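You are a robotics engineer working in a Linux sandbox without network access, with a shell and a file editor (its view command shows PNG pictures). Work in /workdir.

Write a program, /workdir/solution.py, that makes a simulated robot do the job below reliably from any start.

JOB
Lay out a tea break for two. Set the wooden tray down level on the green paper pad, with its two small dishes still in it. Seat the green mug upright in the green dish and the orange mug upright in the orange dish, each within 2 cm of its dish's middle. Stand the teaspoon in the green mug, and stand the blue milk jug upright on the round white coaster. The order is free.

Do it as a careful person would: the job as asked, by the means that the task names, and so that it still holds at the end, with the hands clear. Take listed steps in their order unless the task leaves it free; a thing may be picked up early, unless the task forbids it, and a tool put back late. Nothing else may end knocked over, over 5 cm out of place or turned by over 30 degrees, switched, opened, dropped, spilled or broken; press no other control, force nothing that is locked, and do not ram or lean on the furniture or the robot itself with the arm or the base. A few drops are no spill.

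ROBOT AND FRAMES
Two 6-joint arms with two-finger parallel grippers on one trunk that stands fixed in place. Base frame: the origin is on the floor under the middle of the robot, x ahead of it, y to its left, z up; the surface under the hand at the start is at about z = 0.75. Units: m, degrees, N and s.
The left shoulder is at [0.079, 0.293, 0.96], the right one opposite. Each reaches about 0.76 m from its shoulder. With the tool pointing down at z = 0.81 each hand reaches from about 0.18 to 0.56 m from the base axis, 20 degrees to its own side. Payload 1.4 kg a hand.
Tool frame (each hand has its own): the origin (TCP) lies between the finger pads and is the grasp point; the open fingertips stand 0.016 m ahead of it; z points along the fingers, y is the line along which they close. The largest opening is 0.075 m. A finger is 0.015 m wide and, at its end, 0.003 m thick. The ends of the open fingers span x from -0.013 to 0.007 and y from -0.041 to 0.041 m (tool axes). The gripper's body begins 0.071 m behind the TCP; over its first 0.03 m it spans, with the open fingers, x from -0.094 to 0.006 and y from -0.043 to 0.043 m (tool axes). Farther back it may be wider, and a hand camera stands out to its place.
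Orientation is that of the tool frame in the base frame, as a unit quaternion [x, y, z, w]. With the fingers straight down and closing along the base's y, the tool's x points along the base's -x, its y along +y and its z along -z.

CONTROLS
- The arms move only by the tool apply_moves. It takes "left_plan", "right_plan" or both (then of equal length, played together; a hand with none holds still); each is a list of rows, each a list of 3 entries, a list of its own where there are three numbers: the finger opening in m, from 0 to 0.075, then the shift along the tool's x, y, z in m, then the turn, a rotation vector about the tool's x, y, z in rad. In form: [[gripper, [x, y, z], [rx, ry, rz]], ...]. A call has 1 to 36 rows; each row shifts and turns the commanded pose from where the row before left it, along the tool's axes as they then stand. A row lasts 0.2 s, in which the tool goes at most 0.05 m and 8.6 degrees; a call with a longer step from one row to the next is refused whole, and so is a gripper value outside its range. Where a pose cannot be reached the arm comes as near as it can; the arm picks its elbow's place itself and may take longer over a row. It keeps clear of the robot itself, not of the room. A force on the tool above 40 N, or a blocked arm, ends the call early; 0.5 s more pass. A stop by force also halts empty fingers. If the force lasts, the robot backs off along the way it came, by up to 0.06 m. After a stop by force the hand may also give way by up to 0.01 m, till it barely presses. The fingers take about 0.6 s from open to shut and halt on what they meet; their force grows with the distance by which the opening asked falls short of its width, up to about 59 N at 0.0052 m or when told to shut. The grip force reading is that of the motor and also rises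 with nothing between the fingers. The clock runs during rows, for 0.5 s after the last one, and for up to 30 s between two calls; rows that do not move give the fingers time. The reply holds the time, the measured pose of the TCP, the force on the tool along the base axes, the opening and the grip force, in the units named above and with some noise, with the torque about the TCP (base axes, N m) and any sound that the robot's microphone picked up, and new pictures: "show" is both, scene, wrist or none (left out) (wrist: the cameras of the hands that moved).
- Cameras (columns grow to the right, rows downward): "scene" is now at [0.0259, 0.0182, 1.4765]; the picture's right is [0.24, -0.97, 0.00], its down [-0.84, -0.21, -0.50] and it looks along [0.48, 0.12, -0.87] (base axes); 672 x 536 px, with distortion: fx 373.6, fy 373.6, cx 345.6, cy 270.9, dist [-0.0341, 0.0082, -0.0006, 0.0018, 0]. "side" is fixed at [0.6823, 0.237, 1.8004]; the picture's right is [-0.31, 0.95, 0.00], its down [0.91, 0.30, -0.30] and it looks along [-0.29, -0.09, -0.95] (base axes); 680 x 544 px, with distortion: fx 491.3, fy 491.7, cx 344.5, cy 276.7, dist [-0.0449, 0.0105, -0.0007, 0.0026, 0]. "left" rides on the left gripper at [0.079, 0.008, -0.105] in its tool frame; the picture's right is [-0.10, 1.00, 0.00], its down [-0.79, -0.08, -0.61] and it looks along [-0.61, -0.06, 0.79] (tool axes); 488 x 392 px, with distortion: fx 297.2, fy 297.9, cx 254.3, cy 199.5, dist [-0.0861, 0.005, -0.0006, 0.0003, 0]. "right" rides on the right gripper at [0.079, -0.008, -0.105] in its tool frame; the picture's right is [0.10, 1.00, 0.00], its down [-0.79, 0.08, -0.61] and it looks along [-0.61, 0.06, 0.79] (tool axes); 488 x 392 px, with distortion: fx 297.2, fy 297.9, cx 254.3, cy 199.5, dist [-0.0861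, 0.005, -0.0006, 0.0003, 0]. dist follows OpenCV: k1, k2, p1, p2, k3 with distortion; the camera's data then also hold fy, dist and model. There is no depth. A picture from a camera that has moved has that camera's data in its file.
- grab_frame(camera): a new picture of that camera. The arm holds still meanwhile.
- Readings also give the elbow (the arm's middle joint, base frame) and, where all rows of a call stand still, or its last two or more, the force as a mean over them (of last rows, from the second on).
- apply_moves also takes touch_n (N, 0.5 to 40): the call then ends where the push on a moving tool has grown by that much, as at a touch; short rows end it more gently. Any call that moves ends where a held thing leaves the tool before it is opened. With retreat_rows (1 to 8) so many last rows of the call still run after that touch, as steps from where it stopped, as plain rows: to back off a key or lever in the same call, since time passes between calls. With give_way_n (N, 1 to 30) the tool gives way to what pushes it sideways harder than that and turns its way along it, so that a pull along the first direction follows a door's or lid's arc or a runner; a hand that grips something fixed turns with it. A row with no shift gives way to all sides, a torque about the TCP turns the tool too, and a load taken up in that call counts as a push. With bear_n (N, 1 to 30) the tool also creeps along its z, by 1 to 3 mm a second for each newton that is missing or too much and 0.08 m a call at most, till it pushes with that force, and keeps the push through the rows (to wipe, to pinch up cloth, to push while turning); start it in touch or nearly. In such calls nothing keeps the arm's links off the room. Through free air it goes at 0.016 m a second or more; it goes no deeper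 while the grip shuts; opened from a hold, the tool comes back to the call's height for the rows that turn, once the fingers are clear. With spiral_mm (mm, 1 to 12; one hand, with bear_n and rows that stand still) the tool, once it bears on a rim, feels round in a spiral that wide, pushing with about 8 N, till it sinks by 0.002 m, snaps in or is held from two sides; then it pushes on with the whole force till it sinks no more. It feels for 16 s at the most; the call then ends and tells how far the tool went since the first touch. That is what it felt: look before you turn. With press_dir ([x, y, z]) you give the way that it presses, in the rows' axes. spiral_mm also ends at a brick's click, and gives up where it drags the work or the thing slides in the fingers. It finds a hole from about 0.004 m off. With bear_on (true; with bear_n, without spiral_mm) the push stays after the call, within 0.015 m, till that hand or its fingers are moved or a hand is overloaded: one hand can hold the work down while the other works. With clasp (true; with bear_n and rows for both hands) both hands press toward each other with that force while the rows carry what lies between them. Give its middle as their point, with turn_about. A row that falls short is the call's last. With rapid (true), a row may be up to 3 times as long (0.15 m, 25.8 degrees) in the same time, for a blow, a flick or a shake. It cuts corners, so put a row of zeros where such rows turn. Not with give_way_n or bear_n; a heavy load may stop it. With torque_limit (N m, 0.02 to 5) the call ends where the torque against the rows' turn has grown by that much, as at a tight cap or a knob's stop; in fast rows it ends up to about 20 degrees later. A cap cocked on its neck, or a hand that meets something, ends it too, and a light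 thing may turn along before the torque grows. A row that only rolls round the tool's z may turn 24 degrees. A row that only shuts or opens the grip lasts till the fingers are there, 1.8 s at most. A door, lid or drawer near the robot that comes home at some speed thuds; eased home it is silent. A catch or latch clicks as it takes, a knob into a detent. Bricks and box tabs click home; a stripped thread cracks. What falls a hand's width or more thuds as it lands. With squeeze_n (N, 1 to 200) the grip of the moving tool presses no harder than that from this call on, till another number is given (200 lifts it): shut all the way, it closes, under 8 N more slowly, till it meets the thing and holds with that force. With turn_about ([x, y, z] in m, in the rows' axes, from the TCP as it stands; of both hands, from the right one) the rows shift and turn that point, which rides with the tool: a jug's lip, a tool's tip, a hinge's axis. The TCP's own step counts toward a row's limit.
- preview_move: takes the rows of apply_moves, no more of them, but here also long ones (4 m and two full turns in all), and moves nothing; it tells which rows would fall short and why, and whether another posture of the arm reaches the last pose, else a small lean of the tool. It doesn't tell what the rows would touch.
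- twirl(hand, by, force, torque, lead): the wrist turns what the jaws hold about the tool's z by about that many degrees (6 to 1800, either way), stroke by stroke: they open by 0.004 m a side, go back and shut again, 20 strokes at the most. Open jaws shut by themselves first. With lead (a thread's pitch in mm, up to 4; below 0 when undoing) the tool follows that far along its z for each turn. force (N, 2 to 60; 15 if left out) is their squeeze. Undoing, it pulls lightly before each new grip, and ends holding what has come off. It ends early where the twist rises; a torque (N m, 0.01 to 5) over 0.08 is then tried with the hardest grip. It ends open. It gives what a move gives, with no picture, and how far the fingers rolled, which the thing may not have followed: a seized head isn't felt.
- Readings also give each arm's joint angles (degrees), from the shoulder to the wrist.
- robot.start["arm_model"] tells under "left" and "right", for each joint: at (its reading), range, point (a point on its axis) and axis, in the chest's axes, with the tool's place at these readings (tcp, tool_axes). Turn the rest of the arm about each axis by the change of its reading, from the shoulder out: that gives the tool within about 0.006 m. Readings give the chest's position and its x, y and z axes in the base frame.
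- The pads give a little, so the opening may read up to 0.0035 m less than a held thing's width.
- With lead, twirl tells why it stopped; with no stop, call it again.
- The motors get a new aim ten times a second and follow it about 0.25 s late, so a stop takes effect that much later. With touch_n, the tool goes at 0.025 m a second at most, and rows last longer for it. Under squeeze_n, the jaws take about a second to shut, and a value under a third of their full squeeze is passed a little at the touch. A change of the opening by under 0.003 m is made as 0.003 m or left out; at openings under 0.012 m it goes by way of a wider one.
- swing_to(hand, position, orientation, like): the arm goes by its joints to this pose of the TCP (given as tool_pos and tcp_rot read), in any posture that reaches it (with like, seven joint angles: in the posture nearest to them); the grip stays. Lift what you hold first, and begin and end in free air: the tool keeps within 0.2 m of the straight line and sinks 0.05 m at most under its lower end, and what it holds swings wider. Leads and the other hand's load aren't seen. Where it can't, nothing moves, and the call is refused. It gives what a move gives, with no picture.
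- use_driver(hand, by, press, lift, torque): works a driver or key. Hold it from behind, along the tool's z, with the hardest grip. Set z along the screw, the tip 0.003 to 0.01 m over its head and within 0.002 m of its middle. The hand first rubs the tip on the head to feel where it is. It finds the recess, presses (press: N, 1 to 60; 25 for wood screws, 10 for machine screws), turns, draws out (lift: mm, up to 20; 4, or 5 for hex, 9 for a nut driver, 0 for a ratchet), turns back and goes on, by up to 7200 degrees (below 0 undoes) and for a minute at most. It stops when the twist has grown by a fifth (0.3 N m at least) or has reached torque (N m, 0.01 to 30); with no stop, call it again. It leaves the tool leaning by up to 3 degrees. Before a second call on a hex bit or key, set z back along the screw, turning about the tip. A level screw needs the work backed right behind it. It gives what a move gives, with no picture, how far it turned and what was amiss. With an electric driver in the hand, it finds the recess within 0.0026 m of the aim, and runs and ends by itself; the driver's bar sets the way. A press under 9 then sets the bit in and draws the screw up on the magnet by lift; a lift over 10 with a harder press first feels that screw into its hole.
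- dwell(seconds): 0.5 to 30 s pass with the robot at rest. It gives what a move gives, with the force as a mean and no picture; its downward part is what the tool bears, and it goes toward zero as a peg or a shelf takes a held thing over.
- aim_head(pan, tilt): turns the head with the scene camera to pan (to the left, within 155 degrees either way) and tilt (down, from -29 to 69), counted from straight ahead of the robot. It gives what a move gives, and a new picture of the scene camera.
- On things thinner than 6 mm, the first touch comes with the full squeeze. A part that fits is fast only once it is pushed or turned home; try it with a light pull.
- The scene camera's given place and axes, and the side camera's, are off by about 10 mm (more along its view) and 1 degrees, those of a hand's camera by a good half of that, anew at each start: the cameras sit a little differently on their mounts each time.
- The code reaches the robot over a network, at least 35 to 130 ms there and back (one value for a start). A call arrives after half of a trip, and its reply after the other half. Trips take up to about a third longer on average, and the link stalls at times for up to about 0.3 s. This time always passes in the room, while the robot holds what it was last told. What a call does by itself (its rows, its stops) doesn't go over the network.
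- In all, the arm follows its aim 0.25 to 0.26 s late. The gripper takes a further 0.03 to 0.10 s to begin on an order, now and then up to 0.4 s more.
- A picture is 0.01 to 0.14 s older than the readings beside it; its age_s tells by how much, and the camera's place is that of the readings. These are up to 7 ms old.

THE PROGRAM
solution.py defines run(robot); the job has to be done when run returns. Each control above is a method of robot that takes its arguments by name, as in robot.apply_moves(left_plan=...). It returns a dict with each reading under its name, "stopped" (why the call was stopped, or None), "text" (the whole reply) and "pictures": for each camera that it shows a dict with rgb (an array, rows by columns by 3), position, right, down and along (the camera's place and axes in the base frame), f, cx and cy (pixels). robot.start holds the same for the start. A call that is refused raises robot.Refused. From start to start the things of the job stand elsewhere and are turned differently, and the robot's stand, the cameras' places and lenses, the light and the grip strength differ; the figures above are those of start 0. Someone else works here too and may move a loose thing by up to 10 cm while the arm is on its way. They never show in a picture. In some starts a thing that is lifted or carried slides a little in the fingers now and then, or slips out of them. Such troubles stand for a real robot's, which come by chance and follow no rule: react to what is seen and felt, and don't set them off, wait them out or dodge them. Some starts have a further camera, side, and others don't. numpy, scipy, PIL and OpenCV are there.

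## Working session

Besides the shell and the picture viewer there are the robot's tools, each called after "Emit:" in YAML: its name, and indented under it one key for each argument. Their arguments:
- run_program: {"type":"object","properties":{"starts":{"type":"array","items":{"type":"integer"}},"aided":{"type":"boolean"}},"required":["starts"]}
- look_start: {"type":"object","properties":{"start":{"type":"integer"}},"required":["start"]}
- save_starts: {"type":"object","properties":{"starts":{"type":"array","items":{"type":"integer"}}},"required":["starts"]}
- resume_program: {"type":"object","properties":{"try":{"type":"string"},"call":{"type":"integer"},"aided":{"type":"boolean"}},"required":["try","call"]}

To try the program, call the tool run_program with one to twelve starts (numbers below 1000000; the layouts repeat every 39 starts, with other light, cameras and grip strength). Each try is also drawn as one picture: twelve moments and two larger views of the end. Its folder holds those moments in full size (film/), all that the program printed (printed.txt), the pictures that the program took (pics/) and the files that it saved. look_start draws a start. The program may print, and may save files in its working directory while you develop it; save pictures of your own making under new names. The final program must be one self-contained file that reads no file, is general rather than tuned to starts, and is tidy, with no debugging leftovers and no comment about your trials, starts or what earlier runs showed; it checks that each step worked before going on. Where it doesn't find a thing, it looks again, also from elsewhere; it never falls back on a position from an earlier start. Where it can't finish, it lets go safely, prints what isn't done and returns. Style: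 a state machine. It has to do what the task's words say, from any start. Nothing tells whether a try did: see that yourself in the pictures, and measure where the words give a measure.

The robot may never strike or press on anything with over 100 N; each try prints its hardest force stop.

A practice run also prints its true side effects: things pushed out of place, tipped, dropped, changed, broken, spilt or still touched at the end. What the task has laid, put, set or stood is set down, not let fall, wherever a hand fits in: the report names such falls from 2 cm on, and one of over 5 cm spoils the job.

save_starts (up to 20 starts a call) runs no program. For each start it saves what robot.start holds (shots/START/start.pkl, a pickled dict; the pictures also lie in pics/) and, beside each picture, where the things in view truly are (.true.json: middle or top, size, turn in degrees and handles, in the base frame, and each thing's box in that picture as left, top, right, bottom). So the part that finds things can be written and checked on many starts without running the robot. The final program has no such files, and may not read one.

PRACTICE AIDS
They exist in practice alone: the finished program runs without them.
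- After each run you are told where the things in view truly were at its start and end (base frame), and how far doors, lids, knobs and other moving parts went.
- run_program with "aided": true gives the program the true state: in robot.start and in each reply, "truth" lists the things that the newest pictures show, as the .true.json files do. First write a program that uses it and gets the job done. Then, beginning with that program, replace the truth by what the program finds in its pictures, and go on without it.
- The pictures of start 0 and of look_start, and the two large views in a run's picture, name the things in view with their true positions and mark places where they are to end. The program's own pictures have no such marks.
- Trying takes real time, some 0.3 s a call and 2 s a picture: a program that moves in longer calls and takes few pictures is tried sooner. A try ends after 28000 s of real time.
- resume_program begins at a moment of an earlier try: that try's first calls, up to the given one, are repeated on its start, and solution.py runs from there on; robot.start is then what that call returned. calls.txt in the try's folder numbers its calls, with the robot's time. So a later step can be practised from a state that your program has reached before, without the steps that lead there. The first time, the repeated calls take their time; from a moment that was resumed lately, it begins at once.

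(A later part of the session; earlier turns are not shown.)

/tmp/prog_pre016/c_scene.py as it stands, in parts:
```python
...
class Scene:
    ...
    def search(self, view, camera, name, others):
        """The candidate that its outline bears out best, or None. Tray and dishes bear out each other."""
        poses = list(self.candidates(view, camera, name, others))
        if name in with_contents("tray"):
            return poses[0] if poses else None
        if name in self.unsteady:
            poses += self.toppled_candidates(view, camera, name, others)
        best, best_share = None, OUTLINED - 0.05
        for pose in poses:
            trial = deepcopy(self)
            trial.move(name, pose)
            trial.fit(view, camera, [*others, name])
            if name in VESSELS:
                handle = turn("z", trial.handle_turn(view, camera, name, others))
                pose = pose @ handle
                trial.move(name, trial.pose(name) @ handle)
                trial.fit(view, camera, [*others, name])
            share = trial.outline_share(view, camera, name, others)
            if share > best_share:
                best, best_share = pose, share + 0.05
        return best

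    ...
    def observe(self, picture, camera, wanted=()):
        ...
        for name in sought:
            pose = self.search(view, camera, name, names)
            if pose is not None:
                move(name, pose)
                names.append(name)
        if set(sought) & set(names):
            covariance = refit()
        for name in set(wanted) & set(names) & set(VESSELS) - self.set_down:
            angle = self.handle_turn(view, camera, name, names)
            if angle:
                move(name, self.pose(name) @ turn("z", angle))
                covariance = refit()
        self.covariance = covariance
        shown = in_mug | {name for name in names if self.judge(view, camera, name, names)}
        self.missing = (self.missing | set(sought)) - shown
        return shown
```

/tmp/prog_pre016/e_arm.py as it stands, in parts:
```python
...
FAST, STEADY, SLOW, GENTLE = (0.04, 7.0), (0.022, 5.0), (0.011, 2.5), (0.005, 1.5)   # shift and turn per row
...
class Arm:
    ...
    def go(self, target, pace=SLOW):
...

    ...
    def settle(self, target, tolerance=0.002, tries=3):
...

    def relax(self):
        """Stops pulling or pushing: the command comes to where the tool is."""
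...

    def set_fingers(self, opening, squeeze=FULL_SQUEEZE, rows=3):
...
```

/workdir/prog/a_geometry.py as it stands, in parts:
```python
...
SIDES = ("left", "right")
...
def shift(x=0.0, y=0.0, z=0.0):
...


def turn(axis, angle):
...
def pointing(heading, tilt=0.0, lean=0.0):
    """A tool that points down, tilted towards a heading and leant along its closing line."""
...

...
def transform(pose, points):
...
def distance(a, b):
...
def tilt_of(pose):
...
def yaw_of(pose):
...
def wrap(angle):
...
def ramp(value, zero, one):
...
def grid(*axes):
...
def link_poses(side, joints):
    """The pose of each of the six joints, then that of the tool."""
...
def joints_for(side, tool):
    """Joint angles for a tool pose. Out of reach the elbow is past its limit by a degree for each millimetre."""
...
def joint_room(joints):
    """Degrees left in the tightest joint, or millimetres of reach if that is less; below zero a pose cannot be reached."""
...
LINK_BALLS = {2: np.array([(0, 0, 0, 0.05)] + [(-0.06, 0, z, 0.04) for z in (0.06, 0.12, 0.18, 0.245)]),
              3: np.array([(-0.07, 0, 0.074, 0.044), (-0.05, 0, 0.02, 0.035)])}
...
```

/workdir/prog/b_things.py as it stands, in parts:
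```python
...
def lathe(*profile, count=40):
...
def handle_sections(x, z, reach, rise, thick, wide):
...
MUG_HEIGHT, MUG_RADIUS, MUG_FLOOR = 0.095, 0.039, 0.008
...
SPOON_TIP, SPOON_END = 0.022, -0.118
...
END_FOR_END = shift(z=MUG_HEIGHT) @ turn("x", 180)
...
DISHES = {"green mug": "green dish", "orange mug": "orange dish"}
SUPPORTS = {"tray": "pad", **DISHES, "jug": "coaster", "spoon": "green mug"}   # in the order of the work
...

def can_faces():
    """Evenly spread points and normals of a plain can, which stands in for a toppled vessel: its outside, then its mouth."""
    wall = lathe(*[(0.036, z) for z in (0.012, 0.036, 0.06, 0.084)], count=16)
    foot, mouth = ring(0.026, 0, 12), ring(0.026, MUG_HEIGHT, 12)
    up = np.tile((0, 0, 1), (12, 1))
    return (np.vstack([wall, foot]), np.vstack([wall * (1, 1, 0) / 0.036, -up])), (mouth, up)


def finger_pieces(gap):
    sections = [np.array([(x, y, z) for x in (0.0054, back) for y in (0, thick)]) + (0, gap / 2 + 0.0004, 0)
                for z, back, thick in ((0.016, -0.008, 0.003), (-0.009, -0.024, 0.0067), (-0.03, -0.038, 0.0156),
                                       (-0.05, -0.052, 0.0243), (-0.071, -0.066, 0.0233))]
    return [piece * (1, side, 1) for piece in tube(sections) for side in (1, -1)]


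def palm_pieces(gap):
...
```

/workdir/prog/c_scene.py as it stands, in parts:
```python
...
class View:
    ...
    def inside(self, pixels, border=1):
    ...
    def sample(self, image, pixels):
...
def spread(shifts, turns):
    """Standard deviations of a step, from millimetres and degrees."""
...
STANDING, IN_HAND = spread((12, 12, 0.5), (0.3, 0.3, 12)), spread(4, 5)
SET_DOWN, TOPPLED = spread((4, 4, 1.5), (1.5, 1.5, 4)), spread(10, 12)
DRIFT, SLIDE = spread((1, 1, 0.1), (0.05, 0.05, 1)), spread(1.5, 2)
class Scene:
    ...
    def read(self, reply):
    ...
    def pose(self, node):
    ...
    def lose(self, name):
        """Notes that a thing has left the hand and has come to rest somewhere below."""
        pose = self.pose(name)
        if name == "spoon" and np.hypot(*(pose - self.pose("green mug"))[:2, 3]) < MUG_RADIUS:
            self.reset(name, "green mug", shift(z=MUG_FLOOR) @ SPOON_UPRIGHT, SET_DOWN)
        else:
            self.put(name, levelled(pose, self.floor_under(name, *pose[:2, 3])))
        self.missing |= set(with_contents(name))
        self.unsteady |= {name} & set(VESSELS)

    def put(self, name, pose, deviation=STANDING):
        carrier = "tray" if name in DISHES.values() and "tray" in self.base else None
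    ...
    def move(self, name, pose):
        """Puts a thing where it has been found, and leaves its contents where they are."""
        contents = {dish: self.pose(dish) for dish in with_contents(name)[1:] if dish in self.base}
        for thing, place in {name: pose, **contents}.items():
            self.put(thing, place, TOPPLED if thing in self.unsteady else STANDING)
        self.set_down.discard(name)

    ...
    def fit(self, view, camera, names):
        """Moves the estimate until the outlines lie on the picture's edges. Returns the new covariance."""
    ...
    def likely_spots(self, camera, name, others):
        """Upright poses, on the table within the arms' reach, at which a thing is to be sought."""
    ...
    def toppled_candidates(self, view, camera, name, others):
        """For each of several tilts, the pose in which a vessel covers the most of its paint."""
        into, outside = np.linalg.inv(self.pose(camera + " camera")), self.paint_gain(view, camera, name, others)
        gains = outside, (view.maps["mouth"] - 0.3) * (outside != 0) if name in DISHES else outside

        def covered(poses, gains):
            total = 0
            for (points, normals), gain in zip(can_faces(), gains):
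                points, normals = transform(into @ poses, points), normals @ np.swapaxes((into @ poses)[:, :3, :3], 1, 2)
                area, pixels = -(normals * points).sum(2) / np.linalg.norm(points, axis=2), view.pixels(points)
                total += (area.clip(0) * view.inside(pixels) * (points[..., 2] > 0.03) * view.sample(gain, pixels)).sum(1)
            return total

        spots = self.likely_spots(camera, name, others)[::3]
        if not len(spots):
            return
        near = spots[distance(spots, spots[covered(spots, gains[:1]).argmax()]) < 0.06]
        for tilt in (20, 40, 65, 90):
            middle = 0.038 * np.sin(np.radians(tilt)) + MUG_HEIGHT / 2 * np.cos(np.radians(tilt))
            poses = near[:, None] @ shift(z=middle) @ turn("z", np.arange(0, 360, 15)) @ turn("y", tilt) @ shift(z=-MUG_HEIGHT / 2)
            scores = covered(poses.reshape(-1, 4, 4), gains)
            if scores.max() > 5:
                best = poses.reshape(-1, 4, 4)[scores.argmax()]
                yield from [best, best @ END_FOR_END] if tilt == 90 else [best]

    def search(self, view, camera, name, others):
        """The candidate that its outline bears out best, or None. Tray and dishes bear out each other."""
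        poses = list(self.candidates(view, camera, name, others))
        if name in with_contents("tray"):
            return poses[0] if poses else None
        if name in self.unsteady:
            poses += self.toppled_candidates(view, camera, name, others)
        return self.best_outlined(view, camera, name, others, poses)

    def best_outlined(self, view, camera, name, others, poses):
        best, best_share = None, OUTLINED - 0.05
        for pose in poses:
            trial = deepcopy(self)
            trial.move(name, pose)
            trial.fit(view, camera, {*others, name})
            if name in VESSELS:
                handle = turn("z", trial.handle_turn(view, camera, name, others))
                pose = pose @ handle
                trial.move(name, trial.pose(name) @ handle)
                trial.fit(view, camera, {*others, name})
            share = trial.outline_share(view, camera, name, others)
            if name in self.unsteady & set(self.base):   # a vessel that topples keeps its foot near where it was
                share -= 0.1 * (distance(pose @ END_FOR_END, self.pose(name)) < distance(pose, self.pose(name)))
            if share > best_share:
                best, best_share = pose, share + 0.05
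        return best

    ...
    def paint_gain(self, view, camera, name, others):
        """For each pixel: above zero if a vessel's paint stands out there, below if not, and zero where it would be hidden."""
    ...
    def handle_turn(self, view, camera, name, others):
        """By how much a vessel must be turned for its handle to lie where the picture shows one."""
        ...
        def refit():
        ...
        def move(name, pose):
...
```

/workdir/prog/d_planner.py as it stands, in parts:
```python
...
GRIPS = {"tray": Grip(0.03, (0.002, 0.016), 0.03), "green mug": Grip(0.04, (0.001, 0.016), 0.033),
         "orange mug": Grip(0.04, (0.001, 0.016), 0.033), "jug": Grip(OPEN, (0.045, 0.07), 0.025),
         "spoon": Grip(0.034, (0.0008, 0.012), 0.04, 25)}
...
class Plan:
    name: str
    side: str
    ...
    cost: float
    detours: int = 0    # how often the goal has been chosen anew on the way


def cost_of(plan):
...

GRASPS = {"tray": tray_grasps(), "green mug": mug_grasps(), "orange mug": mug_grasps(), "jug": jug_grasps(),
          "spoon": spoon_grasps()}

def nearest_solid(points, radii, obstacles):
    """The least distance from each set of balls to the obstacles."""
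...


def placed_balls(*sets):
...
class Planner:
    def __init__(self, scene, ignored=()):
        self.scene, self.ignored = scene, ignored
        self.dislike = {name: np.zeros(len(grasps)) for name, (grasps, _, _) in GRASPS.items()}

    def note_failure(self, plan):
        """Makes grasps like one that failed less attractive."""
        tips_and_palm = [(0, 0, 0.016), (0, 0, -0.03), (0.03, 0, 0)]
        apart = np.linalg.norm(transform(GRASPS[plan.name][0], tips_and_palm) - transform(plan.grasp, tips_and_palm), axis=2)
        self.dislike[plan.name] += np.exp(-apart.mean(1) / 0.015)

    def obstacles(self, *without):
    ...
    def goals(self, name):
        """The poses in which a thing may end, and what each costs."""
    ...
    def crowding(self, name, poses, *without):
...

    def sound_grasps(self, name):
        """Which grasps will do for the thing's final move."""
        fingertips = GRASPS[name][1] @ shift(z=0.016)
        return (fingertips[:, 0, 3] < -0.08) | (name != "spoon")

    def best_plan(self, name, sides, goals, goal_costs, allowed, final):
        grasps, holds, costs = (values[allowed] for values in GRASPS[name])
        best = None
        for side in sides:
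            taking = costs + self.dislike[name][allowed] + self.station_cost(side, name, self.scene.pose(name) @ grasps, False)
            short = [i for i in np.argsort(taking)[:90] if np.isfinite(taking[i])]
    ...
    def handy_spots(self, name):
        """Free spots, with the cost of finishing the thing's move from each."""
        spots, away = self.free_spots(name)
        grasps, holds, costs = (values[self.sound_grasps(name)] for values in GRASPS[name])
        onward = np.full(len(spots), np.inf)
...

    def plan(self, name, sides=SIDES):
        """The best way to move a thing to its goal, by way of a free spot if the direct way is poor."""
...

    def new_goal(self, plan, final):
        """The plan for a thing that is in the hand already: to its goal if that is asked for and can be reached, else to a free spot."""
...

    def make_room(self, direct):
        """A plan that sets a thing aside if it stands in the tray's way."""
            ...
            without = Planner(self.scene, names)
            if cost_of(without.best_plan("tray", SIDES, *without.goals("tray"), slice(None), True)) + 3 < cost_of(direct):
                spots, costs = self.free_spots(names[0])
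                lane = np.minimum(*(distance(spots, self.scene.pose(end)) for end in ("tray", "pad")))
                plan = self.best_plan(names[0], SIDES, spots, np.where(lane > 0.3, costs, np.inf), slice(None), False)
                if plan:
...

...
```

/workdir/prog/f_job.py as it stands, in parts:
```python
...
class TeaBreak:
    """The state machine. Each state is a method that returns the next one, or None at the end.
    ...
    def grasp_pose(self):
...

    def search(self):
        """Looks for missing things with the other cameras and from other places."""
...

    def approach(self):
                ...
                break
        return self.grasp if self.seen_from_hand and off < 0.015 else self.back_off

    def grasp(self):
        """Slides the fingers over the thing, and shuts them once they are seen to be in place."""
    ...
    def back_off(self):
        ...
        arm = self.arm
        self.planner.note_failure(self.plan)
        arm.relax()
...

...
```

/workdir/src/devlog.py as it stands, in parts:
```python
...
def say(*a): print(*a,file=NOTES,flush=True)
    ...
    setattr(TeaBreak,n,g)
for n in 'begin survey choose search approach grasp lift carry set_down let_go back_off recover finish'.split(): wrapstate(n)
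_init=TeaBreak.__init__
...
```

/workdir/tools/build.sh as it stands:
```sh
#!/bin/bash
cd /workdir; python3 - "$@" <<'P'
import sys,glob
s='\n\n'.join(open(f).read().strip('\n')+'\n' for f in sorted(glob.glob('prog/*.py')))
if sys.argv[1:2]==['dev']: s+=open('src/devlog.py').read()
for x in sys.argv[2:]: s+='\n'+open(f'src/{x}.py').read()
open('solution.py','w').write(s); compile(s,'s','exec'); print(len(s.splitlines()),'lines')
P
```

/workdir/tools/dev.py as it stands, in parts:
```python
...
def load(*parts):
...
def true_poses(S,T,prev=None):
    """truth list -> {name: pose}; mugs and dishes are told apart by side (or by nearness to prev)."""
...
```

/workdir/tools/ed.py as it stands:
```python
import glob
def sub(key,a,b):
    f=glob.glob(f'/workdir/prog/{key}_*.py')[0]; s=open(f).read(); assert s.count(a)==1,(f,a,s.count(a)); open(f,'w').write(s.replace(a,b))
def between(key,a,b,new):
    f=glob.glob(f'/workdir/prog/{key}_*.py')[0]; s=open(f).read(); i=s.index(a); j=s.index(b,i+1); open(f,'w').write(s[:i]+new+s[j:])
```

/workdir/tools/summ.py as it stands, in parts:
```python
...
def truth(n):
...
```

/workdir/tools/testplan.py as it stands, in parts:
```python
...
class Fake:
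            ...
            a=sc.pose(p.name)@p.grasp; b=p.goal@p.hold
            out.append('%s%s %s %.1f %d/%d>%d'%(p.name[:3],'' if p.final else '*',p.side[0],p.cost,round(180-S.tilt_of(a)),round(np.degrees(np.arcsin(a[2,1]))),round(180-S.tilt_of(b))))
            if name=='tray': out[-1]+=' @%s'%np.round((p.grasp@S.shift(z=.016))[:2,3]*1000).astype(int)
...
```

View /workdir/out/m1.png

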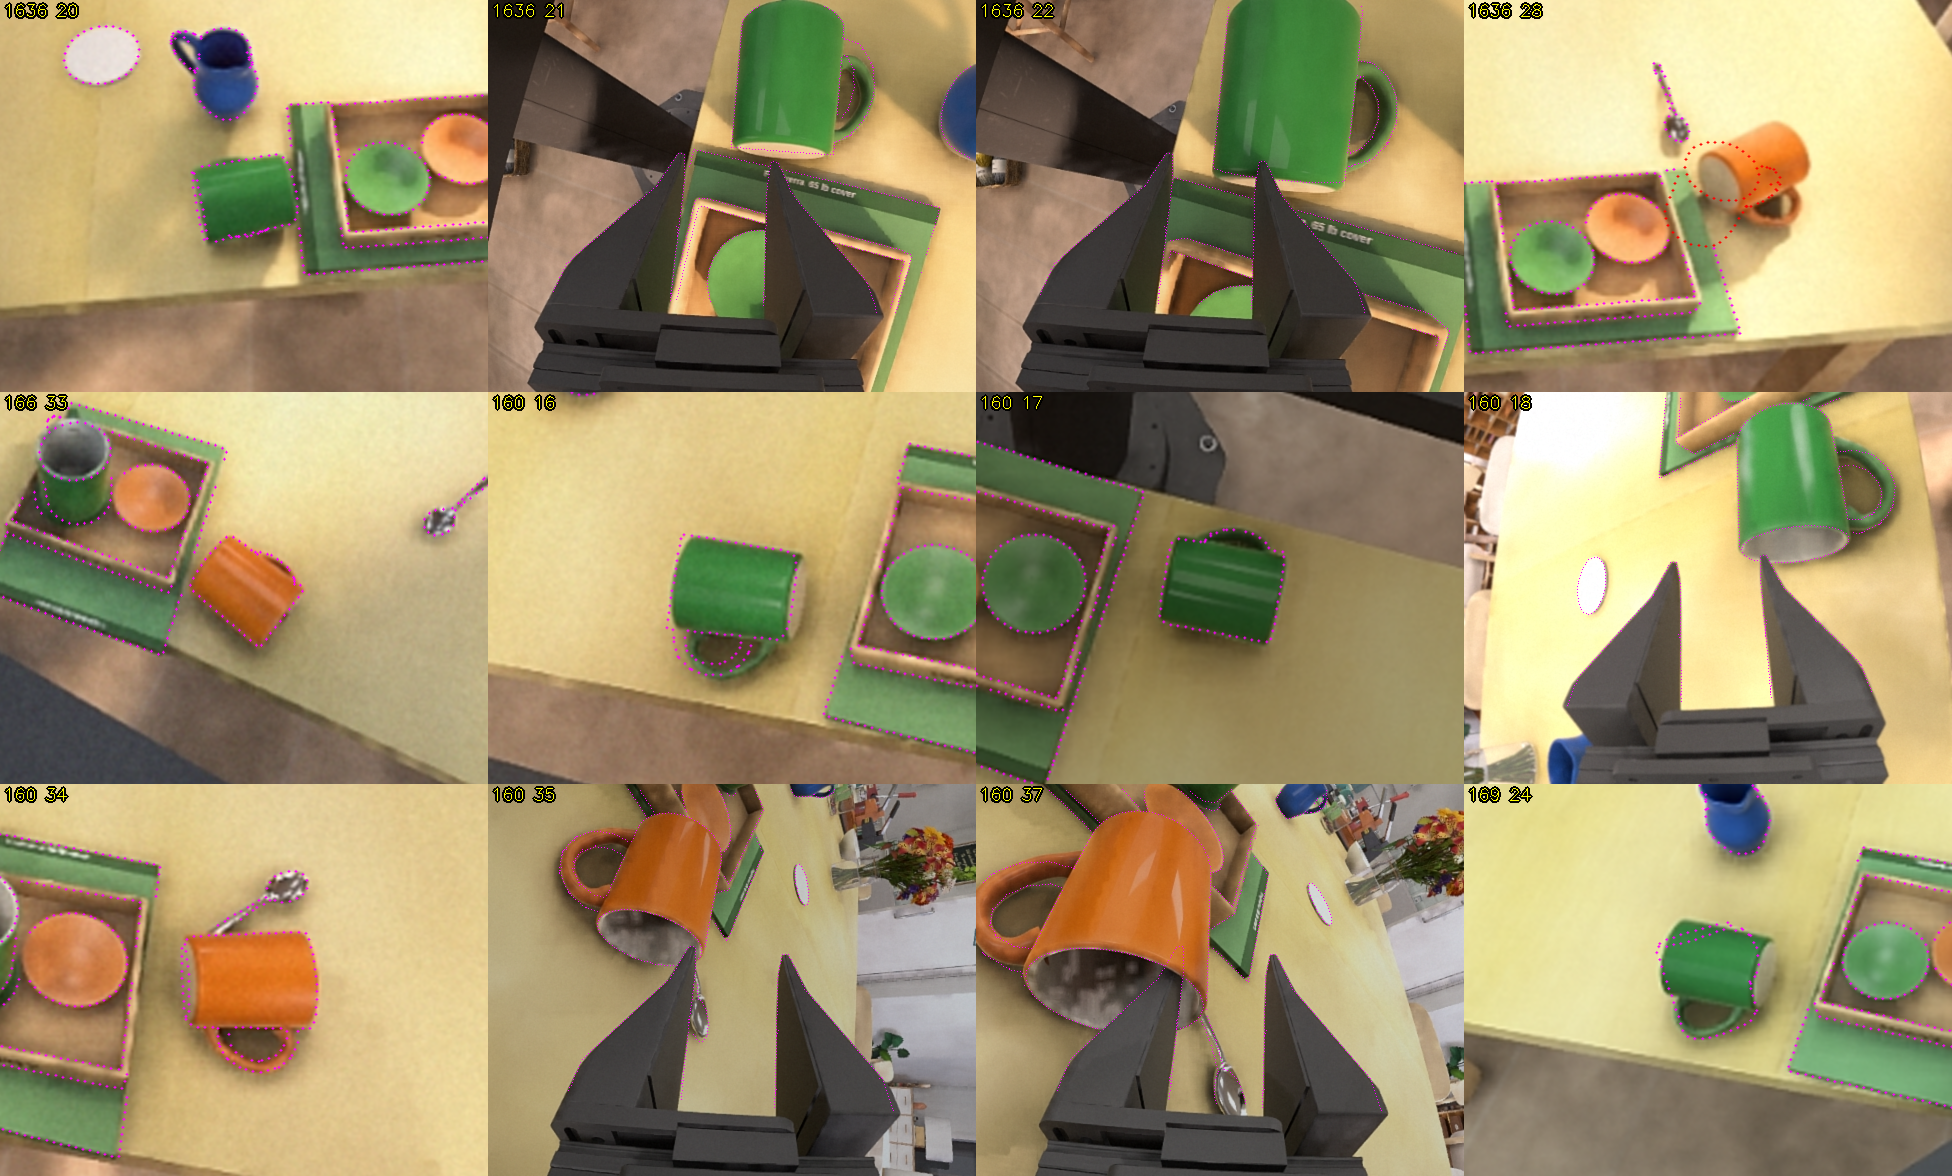

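```bash
cd /workdir && cat > /tmp/e3.py <<'E'
import sys; sys.path.insert(0,'tools')
from ed import *
between('b','def can_faces():','def finger_pieces','''def can_faces():
    """Evenly spread points and normals of a can, which stands in for a toppled vessel: its wall, its ends and its handle."""
    wall = lathe(*[(0.036, z) for z in (0.012, 0.036, 0.06, 0.084)], count=16)
    ends = lathe((0.022, 0), (0.026, MUG_HEIGHT), count=12)
    loop = np.tile(handle_sections(0.0448, 0.057, 0.027, 0.0285, 0, 0)[1:-1, 0], (2, 1))
    return ((wall, wall * (1, 1, 0) / 0.036), (ends, np.sign(ends - MUG_HEIGHT / 2) * (0, 0, 1)),
            (loop, np.repeat([(0, 1, 0), (0, -1, 0)], len(loop) // 2, 0)))


''')
between('c','''        """For each of several tilts, the pose''','''    def search(self''','''        """For each of several ways to lean or lie, the pose in which a vessel covers the most of its paint."""
        into, wall = np.linalg.inv(self.pose(camera + " camera")), self.paint_gain(view, camera, name, others)
        ends = (view.maps["mouth"] - 0.3) * (wall != 0) if name in DISHES else wall

        def covered(poses, *gains):
            total = 0
            for (points, normals), gain in zip(can_faces(), gains):
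                points, normals = transform(into @ poses, points), normals @ np.swapaxes((into @ poses)[:, :3, :3], 1, 2)
                area, pixels = -(normals * points).sum(2) / np.linalg.norm(points, axis=2), view.pixels(points)
                total += (area.clip(0) * view.inside(pixels) * (points[..., 2] > 0.03) * view.sample(gain, pixels)).sum(1)
            return total

        spots = self.likely_spots(camera, name, others)[::3]
        if not len(spots):
            return
        near = spots[distance(spots, spots[covered(spots, wall).argmax()]) < 0.07]
        for tilt, roll in ((20, 0), (40, 0), (65, 0), (89, 65), (89, -65)):   # lying, it rests on its handle
            middle = 0.038 * np.sin(np.radians(tilt)) + MUG_HEIGHT / 2 * np.cos(np.radians(tilt))
            attitudes = turn("z", np.arange(0, 360, 12)) @ turn("y", tilt) @ turn("z", roll) @ shift(z=-MUG_HEIGHT / 2)
            poses = (near[:, None] @ shift(z=middle) @ attitudes).reshape(-1, 4, 4)
            scores = covered(poses, wall, ends, wall * (roll != 0))
            if scores.max() > 5:
                yield from [poses[scores.argmax()], poses[scores.argmax()] @ END_FOR_END][:2 if roll else 1]

''')
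sub('c','SET_DOWN, TOPPLED = spread((4, 4, 1.5), (1.5, 1.5, 4)), spread(10, 12)','SET_DOWN, LEANING, LYING = spread((4, 4, 1.5), (1.5, 1.5, 4)), spread(10, 12), spread((10, 3, 10), (2, 10, 8))')
sub('c','self.put(thing, place, TOPPLED if thing in self.unsteady else STANDING)','self.put(thing, place, STANDING if thing not in self.unsteady else LYING if tilt_of(place) > 80 else LEANING)')
E
python3 /tmp/e3.py;  OMP_NUM_THREADS=1 python3 tools/redo.py "016_start36:green mug:20,21,22" "016_start36:green mug:21" "016_start36:green mug:22" "016_start36:orange mug:28" "016_start6:orange mug:33" "016_start0:green mug:16,17,18" "016_start0:orange mug:34,35,37" "016_start9:green mug:24" "015_start30:orange mug:27,28,30" "015_start36:orange mug:37,38" "016_start3:green mug:19,20" "016_start30:green mug:32,33"
```

```text
016_start36 20 scene True [418  24 787] tilt 90 [-0.2  1. ] share 0.80 [(array([434,  31, 781]), 89)] 4.3s
016_start36 21 right True [417  23 788] tilt 89 [-0.2  1. ] share 0.66 [(array([434,  31, 781]), 89)] 1.0s
016_start36 22 right True [416  24 789] tilt 89 [-0.2  1. ] share 0.67 [(array([434,  32, 781]), 89)] 0.9s
016_start36 21 right False [417  26 791] tilt 96 [ 0.2 -1. ] share 0.44 [(array([434,  31, 781]), 89)] 1.1s
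016_start36 22 right True [414  32 787] tilt 99 [ 0.2 -1. ] share 0.76 [(array([434,  32, 781]), 89)] 5.1s
016_start36 28 scene True [ 539 -368  788] tilt 87 [ 0.4 -0.9] share 0.54 [(array([ 533, -370,  781]), 89)] 4.9s
016_start6 33 scene True [367  35 788] tilt 90 [-0.2 -1. ] share 0.83 [(array([379,  25, 781]), 89)] 4.2s
016_start0 16 scene True [352 256 787] tilt 86 [-0.2  1. ] share 0.63 [(array([342, 257, 781]), 89)] 4.5s
016_start0 17 side True [352 255 787] tilt 86 [-0.2  1. ] share 0.69 [(array([342, 257, 781]), 89)] 0.9s
016_start0 18 left True [354 253 790] tilt 89 [-0.1  1. ] share 0.79 [(array([342, 257, 781]), 89)] 1.0s
016_start0 34 scene True [ 433 -129  797] tilt 83 [ 0.2 -1. ] share 0.62 [(array([ 426, -129,  781]), 89)] 4.3s
016_start0 35 right True [ 441 -124  791] tilt 90 [ 0.3 -1. ] share 0.74 [(array([ 426, -129,  781]), 89)] 1.3s
016_start0 37 right True [ 442 -124  790] tilt 90 [ 0.3 -1. ] share 0.61 [(array([ 426, -129,  781]), 89)] 1.3s
016_start9 24 scene True [447 -62 789] tilt 94 [0.7 0.7] share 0.61 [(array([440, -49, 781]), 89)] 4.1s
015_start30 27 scene True [ 241 -379  803] tilt 36 [-0.5 -0.3] share 0.63 [(array([ 208, -385,  797]), 36)] 4.2s
015_start30 28 side True [ 238 -376  808] tilt 37 [-0.5 -0.3] share 0.73 [(array([ 208, -385,  797]), 36)] 0.5s
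015_start30 30 scene True [ 238 -373  808] tilt 37 [-0.5 -0.3] share 0.58 [(array([ 208, -385,  797]), 36)] 0.5s
015_start36 37 scene True [ 497 -347  790] tilt 9 [ 0.  -0.1] share 0.76 [(array([ 504, -350,  799]), 8)] 4.2s
015_start36 38 right True [ 490 -341  801] tilt 7 [ 0.  -0.1] share 0.87 [(array([ 504, -350,  799]), 8)] 0.3s
016_start3 19 scene True [453  81 816] tilt 6 [-0.1 -0.1] share 0.63 [(array([420,  79, 831]), 15)] 2.6s
016_start3 20 left True [442  87 835] tilt 14 [-0.1 -0.2] share 0.65 [(array([420,  79, 831]), 15)] 0.4s
016_start30 32 scene True [ 396 -168  822] tilt 38 [-0.6  0.2] share 0.66 [(array([ 331, -139,  831]), 9)] 4.2s
016_start30 33 right True [ 364 -148  834] tilt 9 [-0.1 -0.1] share 0.79 [(array([ 331, -139,  831]), 9)] 3.1s
```

```bash
cd /workdir && cat > /tmp/e4.py <<'E'
import sys; sys.path.insert(0,'tools')
from ed import *
sub('c','''        return self.best_outlined(view, camera, name, others, poses)

    def best_outlined(self, view, camera, name, others, poses):
''','')
sub('c','''            pose = self.pose(name)
            if tilt_of(pose) > 60:
                turned = self.best_outlined(view, camera, name, names, [pose, pose @ END_FOR_END])
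            else:
                turned = pose @ turn("z", self.handle_turn(view, camera, name, names))
            if turned is not None and not np.allclose(turned, pose):
                move(name, turned)
                covariance = refit()
''','''            angle = self.handle_turn(view, camera, name, names)
            if angle:
                move(name, self.pose(name) @ turn("z", angle))
                covariance = refit()
''')
s=open('prog/c_scene.py').read(); open('prog/c_scene.py','w').write(s.replace('trial.fit(view, camera, {*others, name})','trial.fit(view, camera, [*others, name])'))
E
python3 /tmp/e4.py; cat > tools/testlying.py <<'E'
from dev import *
S=load('abd')
exec(open('tools/testplan.py').read().split("def ang")[0].split("S=load('abd')")[1])
def grasps(tilts):
    around,heading,tilt=S.grid(np.arange(45,316,15),(-90,90),tilts)
    g=S.turn("z",around)@S.shift(S.MUG_RADIUS-.002,0,S.MUG_HEIGHT-.012+.006*S.ramp(tilt,50,70))@S.pointing(heading,tilt)@S.shift(.005)
    return g,g,(tilt/30)**2+.4*(abs(S.wrap(around))<60)
rng=np.random.default_rng(int(sys.argv[1])); res=[]
for n in range(int(sys.argv[1]),39,4):
    sc=Fake(true_poses(S,truth(n))); S.GRASPS['green mug']=S.GRASPS['orange mug']=grasps(np.arange(-10,51,10)); P=S.Planner(sc)
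    p=P.plan('tray')
    if p.name!='tray': continue
    sc.move('tray',p.goal)
    for name in S.DISHES:
        A=sc.W[name]; D=sc.W[S.DISHES[name]]; d=(A-D)[:2,3]; d/=np.hypot(*d); h=np.degrees(np.arctan2(d[1],d[0]))+rng.uniform(-35,35); out=[]
        T=S.shift(*(D[:2,3]+d*.1),.788)@S.turn('z',h)@S.turn('y',89)@S.turn('z',rng.choice([65,-65]))
        sc.W[name]=T
        for top in (51,61,71):
            S.GRASPS[name]=grasps(np.arange(-10,top,10)); q=S.Planner(sc).plan(name); out.append(q.cost if q else np.inf)
        res.append(out); sc.W[name]=D@S.shift(z=.0175)@S.turn('z',90)
        if not np.isfinite(out[0]): print(n,name,round(h),np.round(out,1))
print(len(res),np.isfinite(res).sum(0))
E
for i in 0 1 2 3; do OMP_NUM_THREADS=1 python3 tools/testlying.py $i & done; wait
```

```text
6 green mug 57 [inf 4.6 4.6]
18 [17 18 18]
31 green mug 133 [inf inf inf]
35 green mug 112 [inf inf inf]
18 [16 16 16]
0 orange mug -154 [inf 7.1 7.1]
36 orange mug -38 [inf inf inf]
18 [16 17 17]
9 orange mug -143 [inf inf inf]
17 green mug 58 [inf inf 8.3]
37 green mug 130 [inf 5.2 5.2]
18 [15 16 17]
```

```bash
cd /workdir && cat > /tmp/e5.py <<'E'
import sys; sys.path.insert(0,'tools')
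from ed import *
between('d','''    """Pinches of the rim, away''','''def jug_grasps''','''    """Pinches of the rim, away from the handle. The most slanted ones serve a mug that lies on its side."""
    around, heading, tilt = grid(np.arange(45, 316, 15), (-90, 90), np.arange(-10, 71, 10))
    depth = 0.012 - 0.006 * ramp(tilt, 50, 70)
    grasp = turn("z", around) @ shift(MUG_RADIUS - 0.002, 0, MUG_HEIGHT - depth) @ pointing(heading, tilt) @ shift(0.005)
    return grasp, grasp, (tilt / 30) ** 2 + 0.4 * (abs(wrap(around)) < 60)


''')
E
python3 /tmp/e5.py; cat > /tmp/l27c.py <<'E'
import sys; sys.path.insert(0,'tools')
from dev import *
S=load('abd')
for gap in (0,.075):
  for roll in (0,30,45,60,75,90,110):
    out=[]
    for tilt in (50,55,60,65):
        best=(0,0)
        for head in range(-30,31,10):
            R=S.pointing(head,tilt)@S.turn('z',roll)
            tips=np.array([(x,y,.016) for x in (.0054,-.008) for y in (-gap/2-.003,gap/2+.003)]); low=tips[S.transform(R,tips)[:,2].argmin()]
            r=np.arange(.6,.8,.002)
            T=S.shift(.06+r,-.3,S.TABLE+.004)@R@S.shift(*-low)
            j=S.joints_for('right',T); ok=S.joint_room(j)>0
            if not ok.any(): continue
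            i=np.flatnonzero(ok)[-1]
            links=S.link_poses('right',j[i]); pts,rad=S.placed_balls((links[-1],S.PALM_BALLS),*[(links[k],b) for k,b in S.LINK_BALLS.items()])
            rail=S.transform(links[-1],np.vstack(S.palm_pieces(gap)))[:,2].min()-.75
            c=min((pts[:,2]-rad).min()-.75,rail)
            if r[i]>best[0]: best=(r[i],c,head)
        out.append('t%d %.3f c%.3f h%d'%(tilt,*best))
    print(gap,roll,' | '.join(out))
E
OMP_NUM_THREADS=1 python3 /tmp/l27c.py; python3 -c "
import pickle; s=pickle.load(open('shots/27/start.pkl','rb')); print(s['arm_model']['right'])" | cut -c1-1200
```

```text
0 0 t50 0.700 c0.010 h0 | t55 0.716 c-0.003 h0 | t60 0.730 c-0.016 h0 | t65 0.744 c-0.030 h0
0 30 t50 0.704 c0.019 h-10 | t55 0.720 c0.007 h-10 | t60 0.734 c-0.006 h-10 | t65 0.746 c-0.019 h-10
0 45 t50 0.710 c0.029 h-20 | t55 0.726 c0.018 h-10 | t60 0.740 c0.006 h-10 | t65 0.750 c-0.007 h-10
0 60 t50 0.718 c0.023 h-20 | t55 0.732 c0.015 h-20 | t60 0.744 c0.006 h-20 | t65 0.754 c-0.002 h-20
0 75 t50 0.726 c0.017 h-20 | t55 0.740 c0.009 h-20 | t60 0.750 c-0.000 h-20 | t65 0.760 c-0.009 h-20
0 90 t50 0.734 c0.014 h-20 | t55 0.746 c0.005 h-20 | t60 0.756 c-0.003 h-20 | t65 0.764 c-0.012 h-20
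0 110 t50 0.738 c-0.005 h-10 | t55 0.750 c-0.015 h-10 | t60 0.758 c-0.025 h-10 | t65 0.764 c-0.034 h-10
0.075 0 t50 0.706 c0.010 h20 | t55 0.722 c-0.003 h20 | t60 0.736 c-0.016 h10 | t65 0.748 c-0.030 h10
0.075 30 t50 0.690 c0.034 h0 | t55 0.708 c0.022 h0 | t60 0.724 c0.010 h0 | t65 0.738 c-0.002 h0
0.075 45 t50 0.690 c0.038 h-10 | t55 0.708 c0.031 h0 | t60 0.724 c0.024 h-10 | t65 0.738 c0.017 h-10
0.075 60 t50 0.694 c0.036 h-10 | t55 0.712 c0.029 h-10 | t60 0.728 c0.021 h-10 | t65 0.742 c0.014 h-10
0.075 75 t50 0.702 c0.035 h-20 | t55 0.718 c0.028 h-20 | t60 0.734 c0.020 h-20 | t65 0.746 c0.013 h-20
0.075 90 t50 0.714 c0.035 h-20 | t55 0.728 c0.028 h-20 | t60 0.742 c0.021 h-20 | t65 0.754 c0.014 h-20
0.075 110 t50 0.720 c0.020 h-10 | t55 0.734 c0.012 h-10 | t60 0.746 c0.004 h-10 | t65 0.756 c-0.004 h-10
{'at': [0.27, 26.78, 0.0, 93.26, 59.8, 90.29, -0.21], 'range': [[-148.0, 173.0], [-88.0, 118.0], [0.0, 0.0], [2.0, 175.0], [-88.0, 88.0], [2.0, 178.0], [-118.0, 118.0]], 'point': [[0.06, -0.3, -0.0409], [0.08, -0.2999, 0.0], [0.08, -0.2999, 0.0], [0.199, -0.2993, 0.2357], [0.4411, -0.2982, 0.165], [0.4808, -0.298, 0.0911], [0.4414, -0.2984, 0.0557]], 'axis': [[0.0, 0.0, 1.0], [-0.0047, 1.0, 0.0], [0.0, 0.0, 0.0], [-0.0047, 1.0, 0.0], [-0.0047, 1.0, 0.0], [-1.0, -0.0047, -0.0028], [0.0028, -0.005, -1.0]], 'slides': [False, False, False, False, False, False, False], 'tcp': [0.3978, -0.2994, -0.0755], 'tool_axes': [[-1.0, -0.0085, -0.0028], [-0.0084, 1.0, -0.005], [0.0028, -0.005, -1.0]]}
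```

```bash
cd /workdir && cat > /tmp/e6.py <<'E'
import sys; sys.path.insert(0,'tools')
from ed import *
sub('d','''    detours: int = 0    #''','''    drags: bool = False  # the thing is not lifted, but drawn along the table
    detours: int = 0    #''')
sub('d','''GRASPS = {"tray"''','''def spoon_presses():
    """The shut fingertips set on the bowl or on the end of the stem. Rolled on its side, the hand reaches farther."""
    along, heading, tilt, roll = grid((0, SPOON_END + 0.012), np.arange(0, 360, 10), (40, 45, 50, 55), (-75, -50, 0, 50, 75))
    attitude = pointing(heading, tilt) @ turn("z", roll)
    tips = transform(attitude, [(x, y, 0.016) for x in (0.0054, -0.008) for y in (-0.003, 0.003)])
    lowest = tips[np.arange(len(tips)), tips[..., 2].argmin(1)]
    press = shift(along, 0, 0.004) @ shift(*-(lowest + tips.mean(1) * (1, 1, 0)).T * [[0.5], [0.5], [1]]) @ attitude
    return press, press, 1.0 * (along != 0) + (tilt / 50) ** 2 + 0.5 * (roll / 75) ** 2


GRASPS = {"tray"''')
sub('d','''        self.dislike = {name: np.zeros(len(grasps)) for name, (grasps, _, _) in GRASPS.items()}

    def note_failure(self, plan):
        """Makes grasps like one that failed less attractive."""
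        tips_and_palm = [(0, 0, 0.016), (0, 0, -0.03), (0.03, 0, 0)]
        apart = np.linalg.norm(transform(GRASPS[plan.name][0], tips_and_palm) - transform(plan.grasp, tips_and_palm), axis=2)
        self.dislike[plan.name] += np.exp(-apart.mean(1) / 0.015)
''','''        self.failed = []   # plans that came to nothing

    def dislike(self, name, grasps):
        """A cost for grasps that are like those that failed."""
        tips_and_palm = [(0, 0, 0.016), (0, 0, -0.03), (0.03, 0, 0)]
        apart = (transform(grasps, tips_and_palm) - transform(plan.grasp, tips_and_palm) for plan in self.failed if plan.name == name)
        return sum(np.exp(-np.linalg.norm(offsets, axis=2).mean(1) / 0.015) for offsets in apart)
''')
sub('d','''    def sound_grasps(self, name):
        """Which grasps will do for the thing's final move."""
        fingertips = GRASPS[name][1] @ shift(z=0.016)
        return (fingertips[:, 0, 3] < -0.08) | (name != "spoon")

    def best_plan(self, name, sides, goals, goal_costs, allowed, final):
        grasps, holds, costs = (values[allowed] for values in GRASPS[name])
        best = None
        for side in sides:
            taking = costs + self.dislike[name][allowed] +''','''    def best_plan(self, name, goals, goal_costs, choices, final):
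        grasps, holds, costs = choices
        best = None
        for side in SIDES:
            taking = costs + self.dislike(name, grasps) +''')
sub('d','''def nearest_solid(''','''def sound_grasps(name):
    """The grasps that will do for a thing's final move."""
    fingertips = GRASPS[name][1] @ shift(z=0.016)
    return [values[(fingertips[:, 0, 3] < -0.08) | (name != "spoon")] for values in GRASPS[name]]


def nearest_solid(''')
sub('d','grasps, holds, costs = (values[self.sound_grasps(name)] for values in GRASPS[name])','grasps, holds, costs = sound_grasps(name)')
between('d','''    def plan(self, name, sides=SIDES):''','''    def new_goal''','''    def drag_plan(self):
        """A plan that draws the spoon nearer, along a free stretch of table."""
        length, heading = grid((0.07, 0.12), np.radians(np.arange(120, 241, 15)))
        ways = shift(*np.multiply.outer([length * np.cos(heading), length * np.sin(heading)], (0.25, 0.5, 0.75, 1))) @ self.scene.pose("spoon")
        costs = self.crowding("spoon", ways).max(1) + (length < 0.1)
        plan = self.best_plan("spoon", ways[:, -1], costs, spoon_presses(), False)
        return plan and replace(plan, drags=True)

    def plan(self, name):
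        """The best way to move a thing to its goal, by way of a free spot if the direct way is poor."""
        direct = self.best_plan(name, *self.goals(name), sound_grasps(name), True)
        if name == "tray":
            return self.make_room(direct) or direct
        if cost_of(direct) < 4.5:
            return direct
        staged = self.best_plan(name, *self.handy_spots(name), GRASPS[name], False)
        best = staged if cost_of(staged) + 1.5 < cost_of(direct) else direct
        return name == "spoon" and cost_of(best) > 12 and self.drag_plan() or best

''')
sub('d','without.best_plan("tray", SIDES, *without.goals("tray"), slice(None), True)','without.best_plan("tray", *without.goals("tray"), GRASPS["tray"], True)')
sub('d','self.best_plan(names[0], SIDES, spots, np.where(lane > 0.3, costs, np.inf), slice(None), False)','self.best_plan(names[0], spots, np.where(lane > 0.3, costs, np.inf), GRASPS[names[0]], False)')
sub('f','self.planner.note_failure(self.plan)','self.planner.failed.append(self.plan)')
sub('f','''        return self.grasp if self.seen_from_hand and off < 0.015 else self.back_off

''','''        if not self.seen_from_hand or off > 0.015:
            return self.back_off
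        return self.drag if self.plan.drags else self.grasp

    def drag(self):
        """Presses the shut fingertips on the spoon, and draws it along the table."""
        arm, start = self.arm, self.grasp_pose()
        arm.set_fingers(0, GRIPS["spoon"].squeeze)
        arm.go(shift(z=0.015) @ start)
        arm.settle(shift(z=0.015) @ start)
        for pose in (start, self.plan.goal @ self.plan.grasp):
            arm.go(shift(z=-0.015) @ pose, GENTLE)
        arm.relax()
        arm.go(shift(z=0.04) @ arm.pose)
        return self.survey

''')
E
python3 /tmp/e6.py; sed -i "s/approach grasp lift carry/approach drag grasp lift carry/" src/devlog.py; sed -i "s/'' if p.final else '\*'/'' if p.final else '~' if p.drags else '*'/" tools/testplan.py; for i in 0 1 2 3; do OMP_NUM_THREADS=1 python3 tools/testplan.py $(seq $i 4 38) > /tmp/tp$i.txt & done; wait; cat /tmp/tp?.txt | sort -n | sed 's/gre [lr] 0\.[0-9][^|]*| //; s/ora [lr] 0\.[0-9][^|]*| //; s/ @[^|]*//' | cut -c1-150
```

```text
0 tra l 2.9 40/0>40| jug l 0.2 55/0>55 | spo r 2.9 10/0>86 3s
1 tra l 2.8 40/0>40| jug l 0.8 60/0>60 | spo r 1.2 30/0>55 2s
2 tra r 1.1 25/0>25| jug l 0.8 60/0>60 | spo r 2.7 20/0>87 2s
3 tra r 4.7 45/0>45| jug l 5.8 80/0>80 | spo r 1.0 30/0>55 4s
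4 tra r 1.4 20/0>20| jug l 0.5 55/0>55 | spo r 0.9 30/0>55 3s
5 ora* r 0.8 0/0>0| tra r 4.5 40/0>40 @[-40 -97] | jug l 0.9 70/0>70 | spo* r 1.9 40/0>40 | spo r 0.6 0/0>85 7s
6 tra l 1.8 20/0>20| jug l 0.6 65/0>65 | spo* r 1.5 30/0>30 | spo r 0.5 0/0>85 5s
7 tra r 4.5 40/0>40| jug l 1.1 70/0>70 | spo* r 1.7 30/0>30 | spo r 0.5 10/0>75 6s
8 tra l 1.3 15/0>15| jug l 0.2 50/0>50 | spo* r 1.8 40/0>35 | spo r 0.6 10/0>75 6s
9 tra r 2.4 15/0>15| jug r 1.3 70/0>70 | spo r 0.7 20/0>65 2s
10 tra r 4.9 40/0>40| jug l 0.2 50/0>50 | spo r 0.8 30/0>55 4s
11 tra l 2.4 0/0>0| jug l 0.3 50/0>50 | spo* r 2.7 40/0>40 | spo r 0.5 0/0>85 6s
12 tra r 1.1 20/0>20| jug l 0.2 45/0>45 | spo* r 2.6 30/0>30 | spo r 0.7 20/0>65 6s
13 tra l 2.6 40/0>40| jug l 0.2 50/0>50 | spo* r 2.7 40/0>40 | spo r 0.6 10/0>75 6s
14 ora* r 0.5 10/0>10| tra r 3.6 40/-4>40 @[-82   0] | jug l 0.8 60/0>60 | spo r 0.9 30/0>55 7s
15 tra r 1.6 35/0>35| jug l 0.2 50/0>50 | spo r 2.8 10/0>86 4s
16 ora* r 0.7 0/0>0| tra r 2.4 45/0>45 @[-82   0] | jug l 0.3 60/0>60 | spo* r 3.2 40/-5>40 | spo r 0.7 10/0>75 8s
17 tra r 4.5 40/0>40| jug l 0.4 55/0>55 | spo* r 2.1 40/0>40 | spo r 0.6 0/0>85 5s
18 tra r 2.5 45/0>45| jug l 0.3 50/0>50 | spo r 0.8 30/0>55 3s
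19 tra r 3.2 40/-2>40| jug l 0.4 55/0>55 | spo* r 1.6 30/0>30 | spo r 0.5 10/0>75 5s
20 tra r 2.7 5/0>5| jug l 0.3 55/0>55 | spo r 0.9 30/0>55 3s
21 tra r 3.6 25/-4>25| jug l 0.3 55/0>55 | spo* r 4.3 40/5>40 | spo r 0.9 30/0>55 9s
22 tra l 2.5 35/0>35| jug l 0.2 50/0>50 | spo r 2.1 20/0>87 3s
23 tra r 1.7 35/0>35| jug l 0.3 60/0>60 | spo* r 1.8 40/0>35 | spo r 0.7 0/0>85 4s
24 tra r 1.2 10/0>10| jug l 0.3 55/0>55 | spo r 1.0 30/0>55 4s
25 tra r 1.5 20/0>20| jug l 0.5 60/0>60 | spo r 1.1 30/0>46 3s
26 tra r 2.0 40/0>40| jug l 1.4 70/0>70 | spo r 1.0 30/0>55 2s
27 tra r 6.8 45/0>45| jug l 0.5 60/0>60 | spo~ r 2.1 50/48>50 | spo* r 8.6 50/4>50 | spo r 0.6 0/0>85 5s
28 tra r 2.5 35/0>35| jug l 0.3 60/0>60 | spo* r 2.3 40/0>40 | spo l 1.0 30/0>55 5s
29 tra r 1.1 20/0>20| jug l 0.2 45/0>45 | spo r 0.7 30/0>55 4s
30 tra r 3.4 5/0>5| jug r 0.7 55/0>55 | spo* r 1.0 0/0>0 | spo r 0.8 30/0>55 5s
31 tra r 1.1 20/0>20| jug l 0.2 45/0>45 | spo r 2.6 10/0>77 4s
32 tra r 6.0 20/0>20| jug l 0.3 45/0>45 | spo r 0.9 30/0>55 6s
33 tra r 4.6 40/0>40| jug r 1.8 70/0>70 | spo r 4.0 20/0>87 2s
34 tra r 2.8 10/0>10| jug r 1.0 65/0>65 | spo r 0.9 20/0>56 2s
35 tra r 4.7 10/0>10| jug l 0.8 65/0>65 | spo r 1.0 30/0>55 5s
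36 tra r 4.8 40/0>40| gre l 1.9 10/0>10 | jug l 0.3 50/0>50 | spo* r 2.4 40/0>40 | spo r 0.7 0/0>85 3s
37 tra r 2.5 45/0>45| jug l 6.0 75/0>75 | spo r 0.8 30/0>55 3s
38 tra r 2.1 40/0>40| jug l 0.2 50/0>50 | spo* r 4.1 40/-5>40 | spo r 0.6 10/0>75 5s
```

```bash
cd /workdir && sed -i 's/name == "spoon" and cost_of(best) > 12/name == "spoon" and cost_of(best) > 6/' prog/d_planner.py && cat > src/dragtest.py <<'E'
for k in list(SUPPORTS):
    if k!='spoon': del SUPPORTS[k]
TRIES_PER_THING=1
Planner.plan=lambda s,name: s.drag_plan()
_drag=TeaBreak.drag
def drag(s):
    say('DRAG from',np.round(s.scene.pose('spoon')[:2,3]*1000),round(yaw_of(s.scene.pose('spoon'))),'to',np.round(s.plan.goal[:2,3]*1000),'at',np.round((s.plan.grasp@shift(z=.016))[:3,3]*1000))
    r=_drag(s); return r
TeaBreak.drag=drag
E
tools/build.sh dev dragtest
```

```text
1807 lines
```

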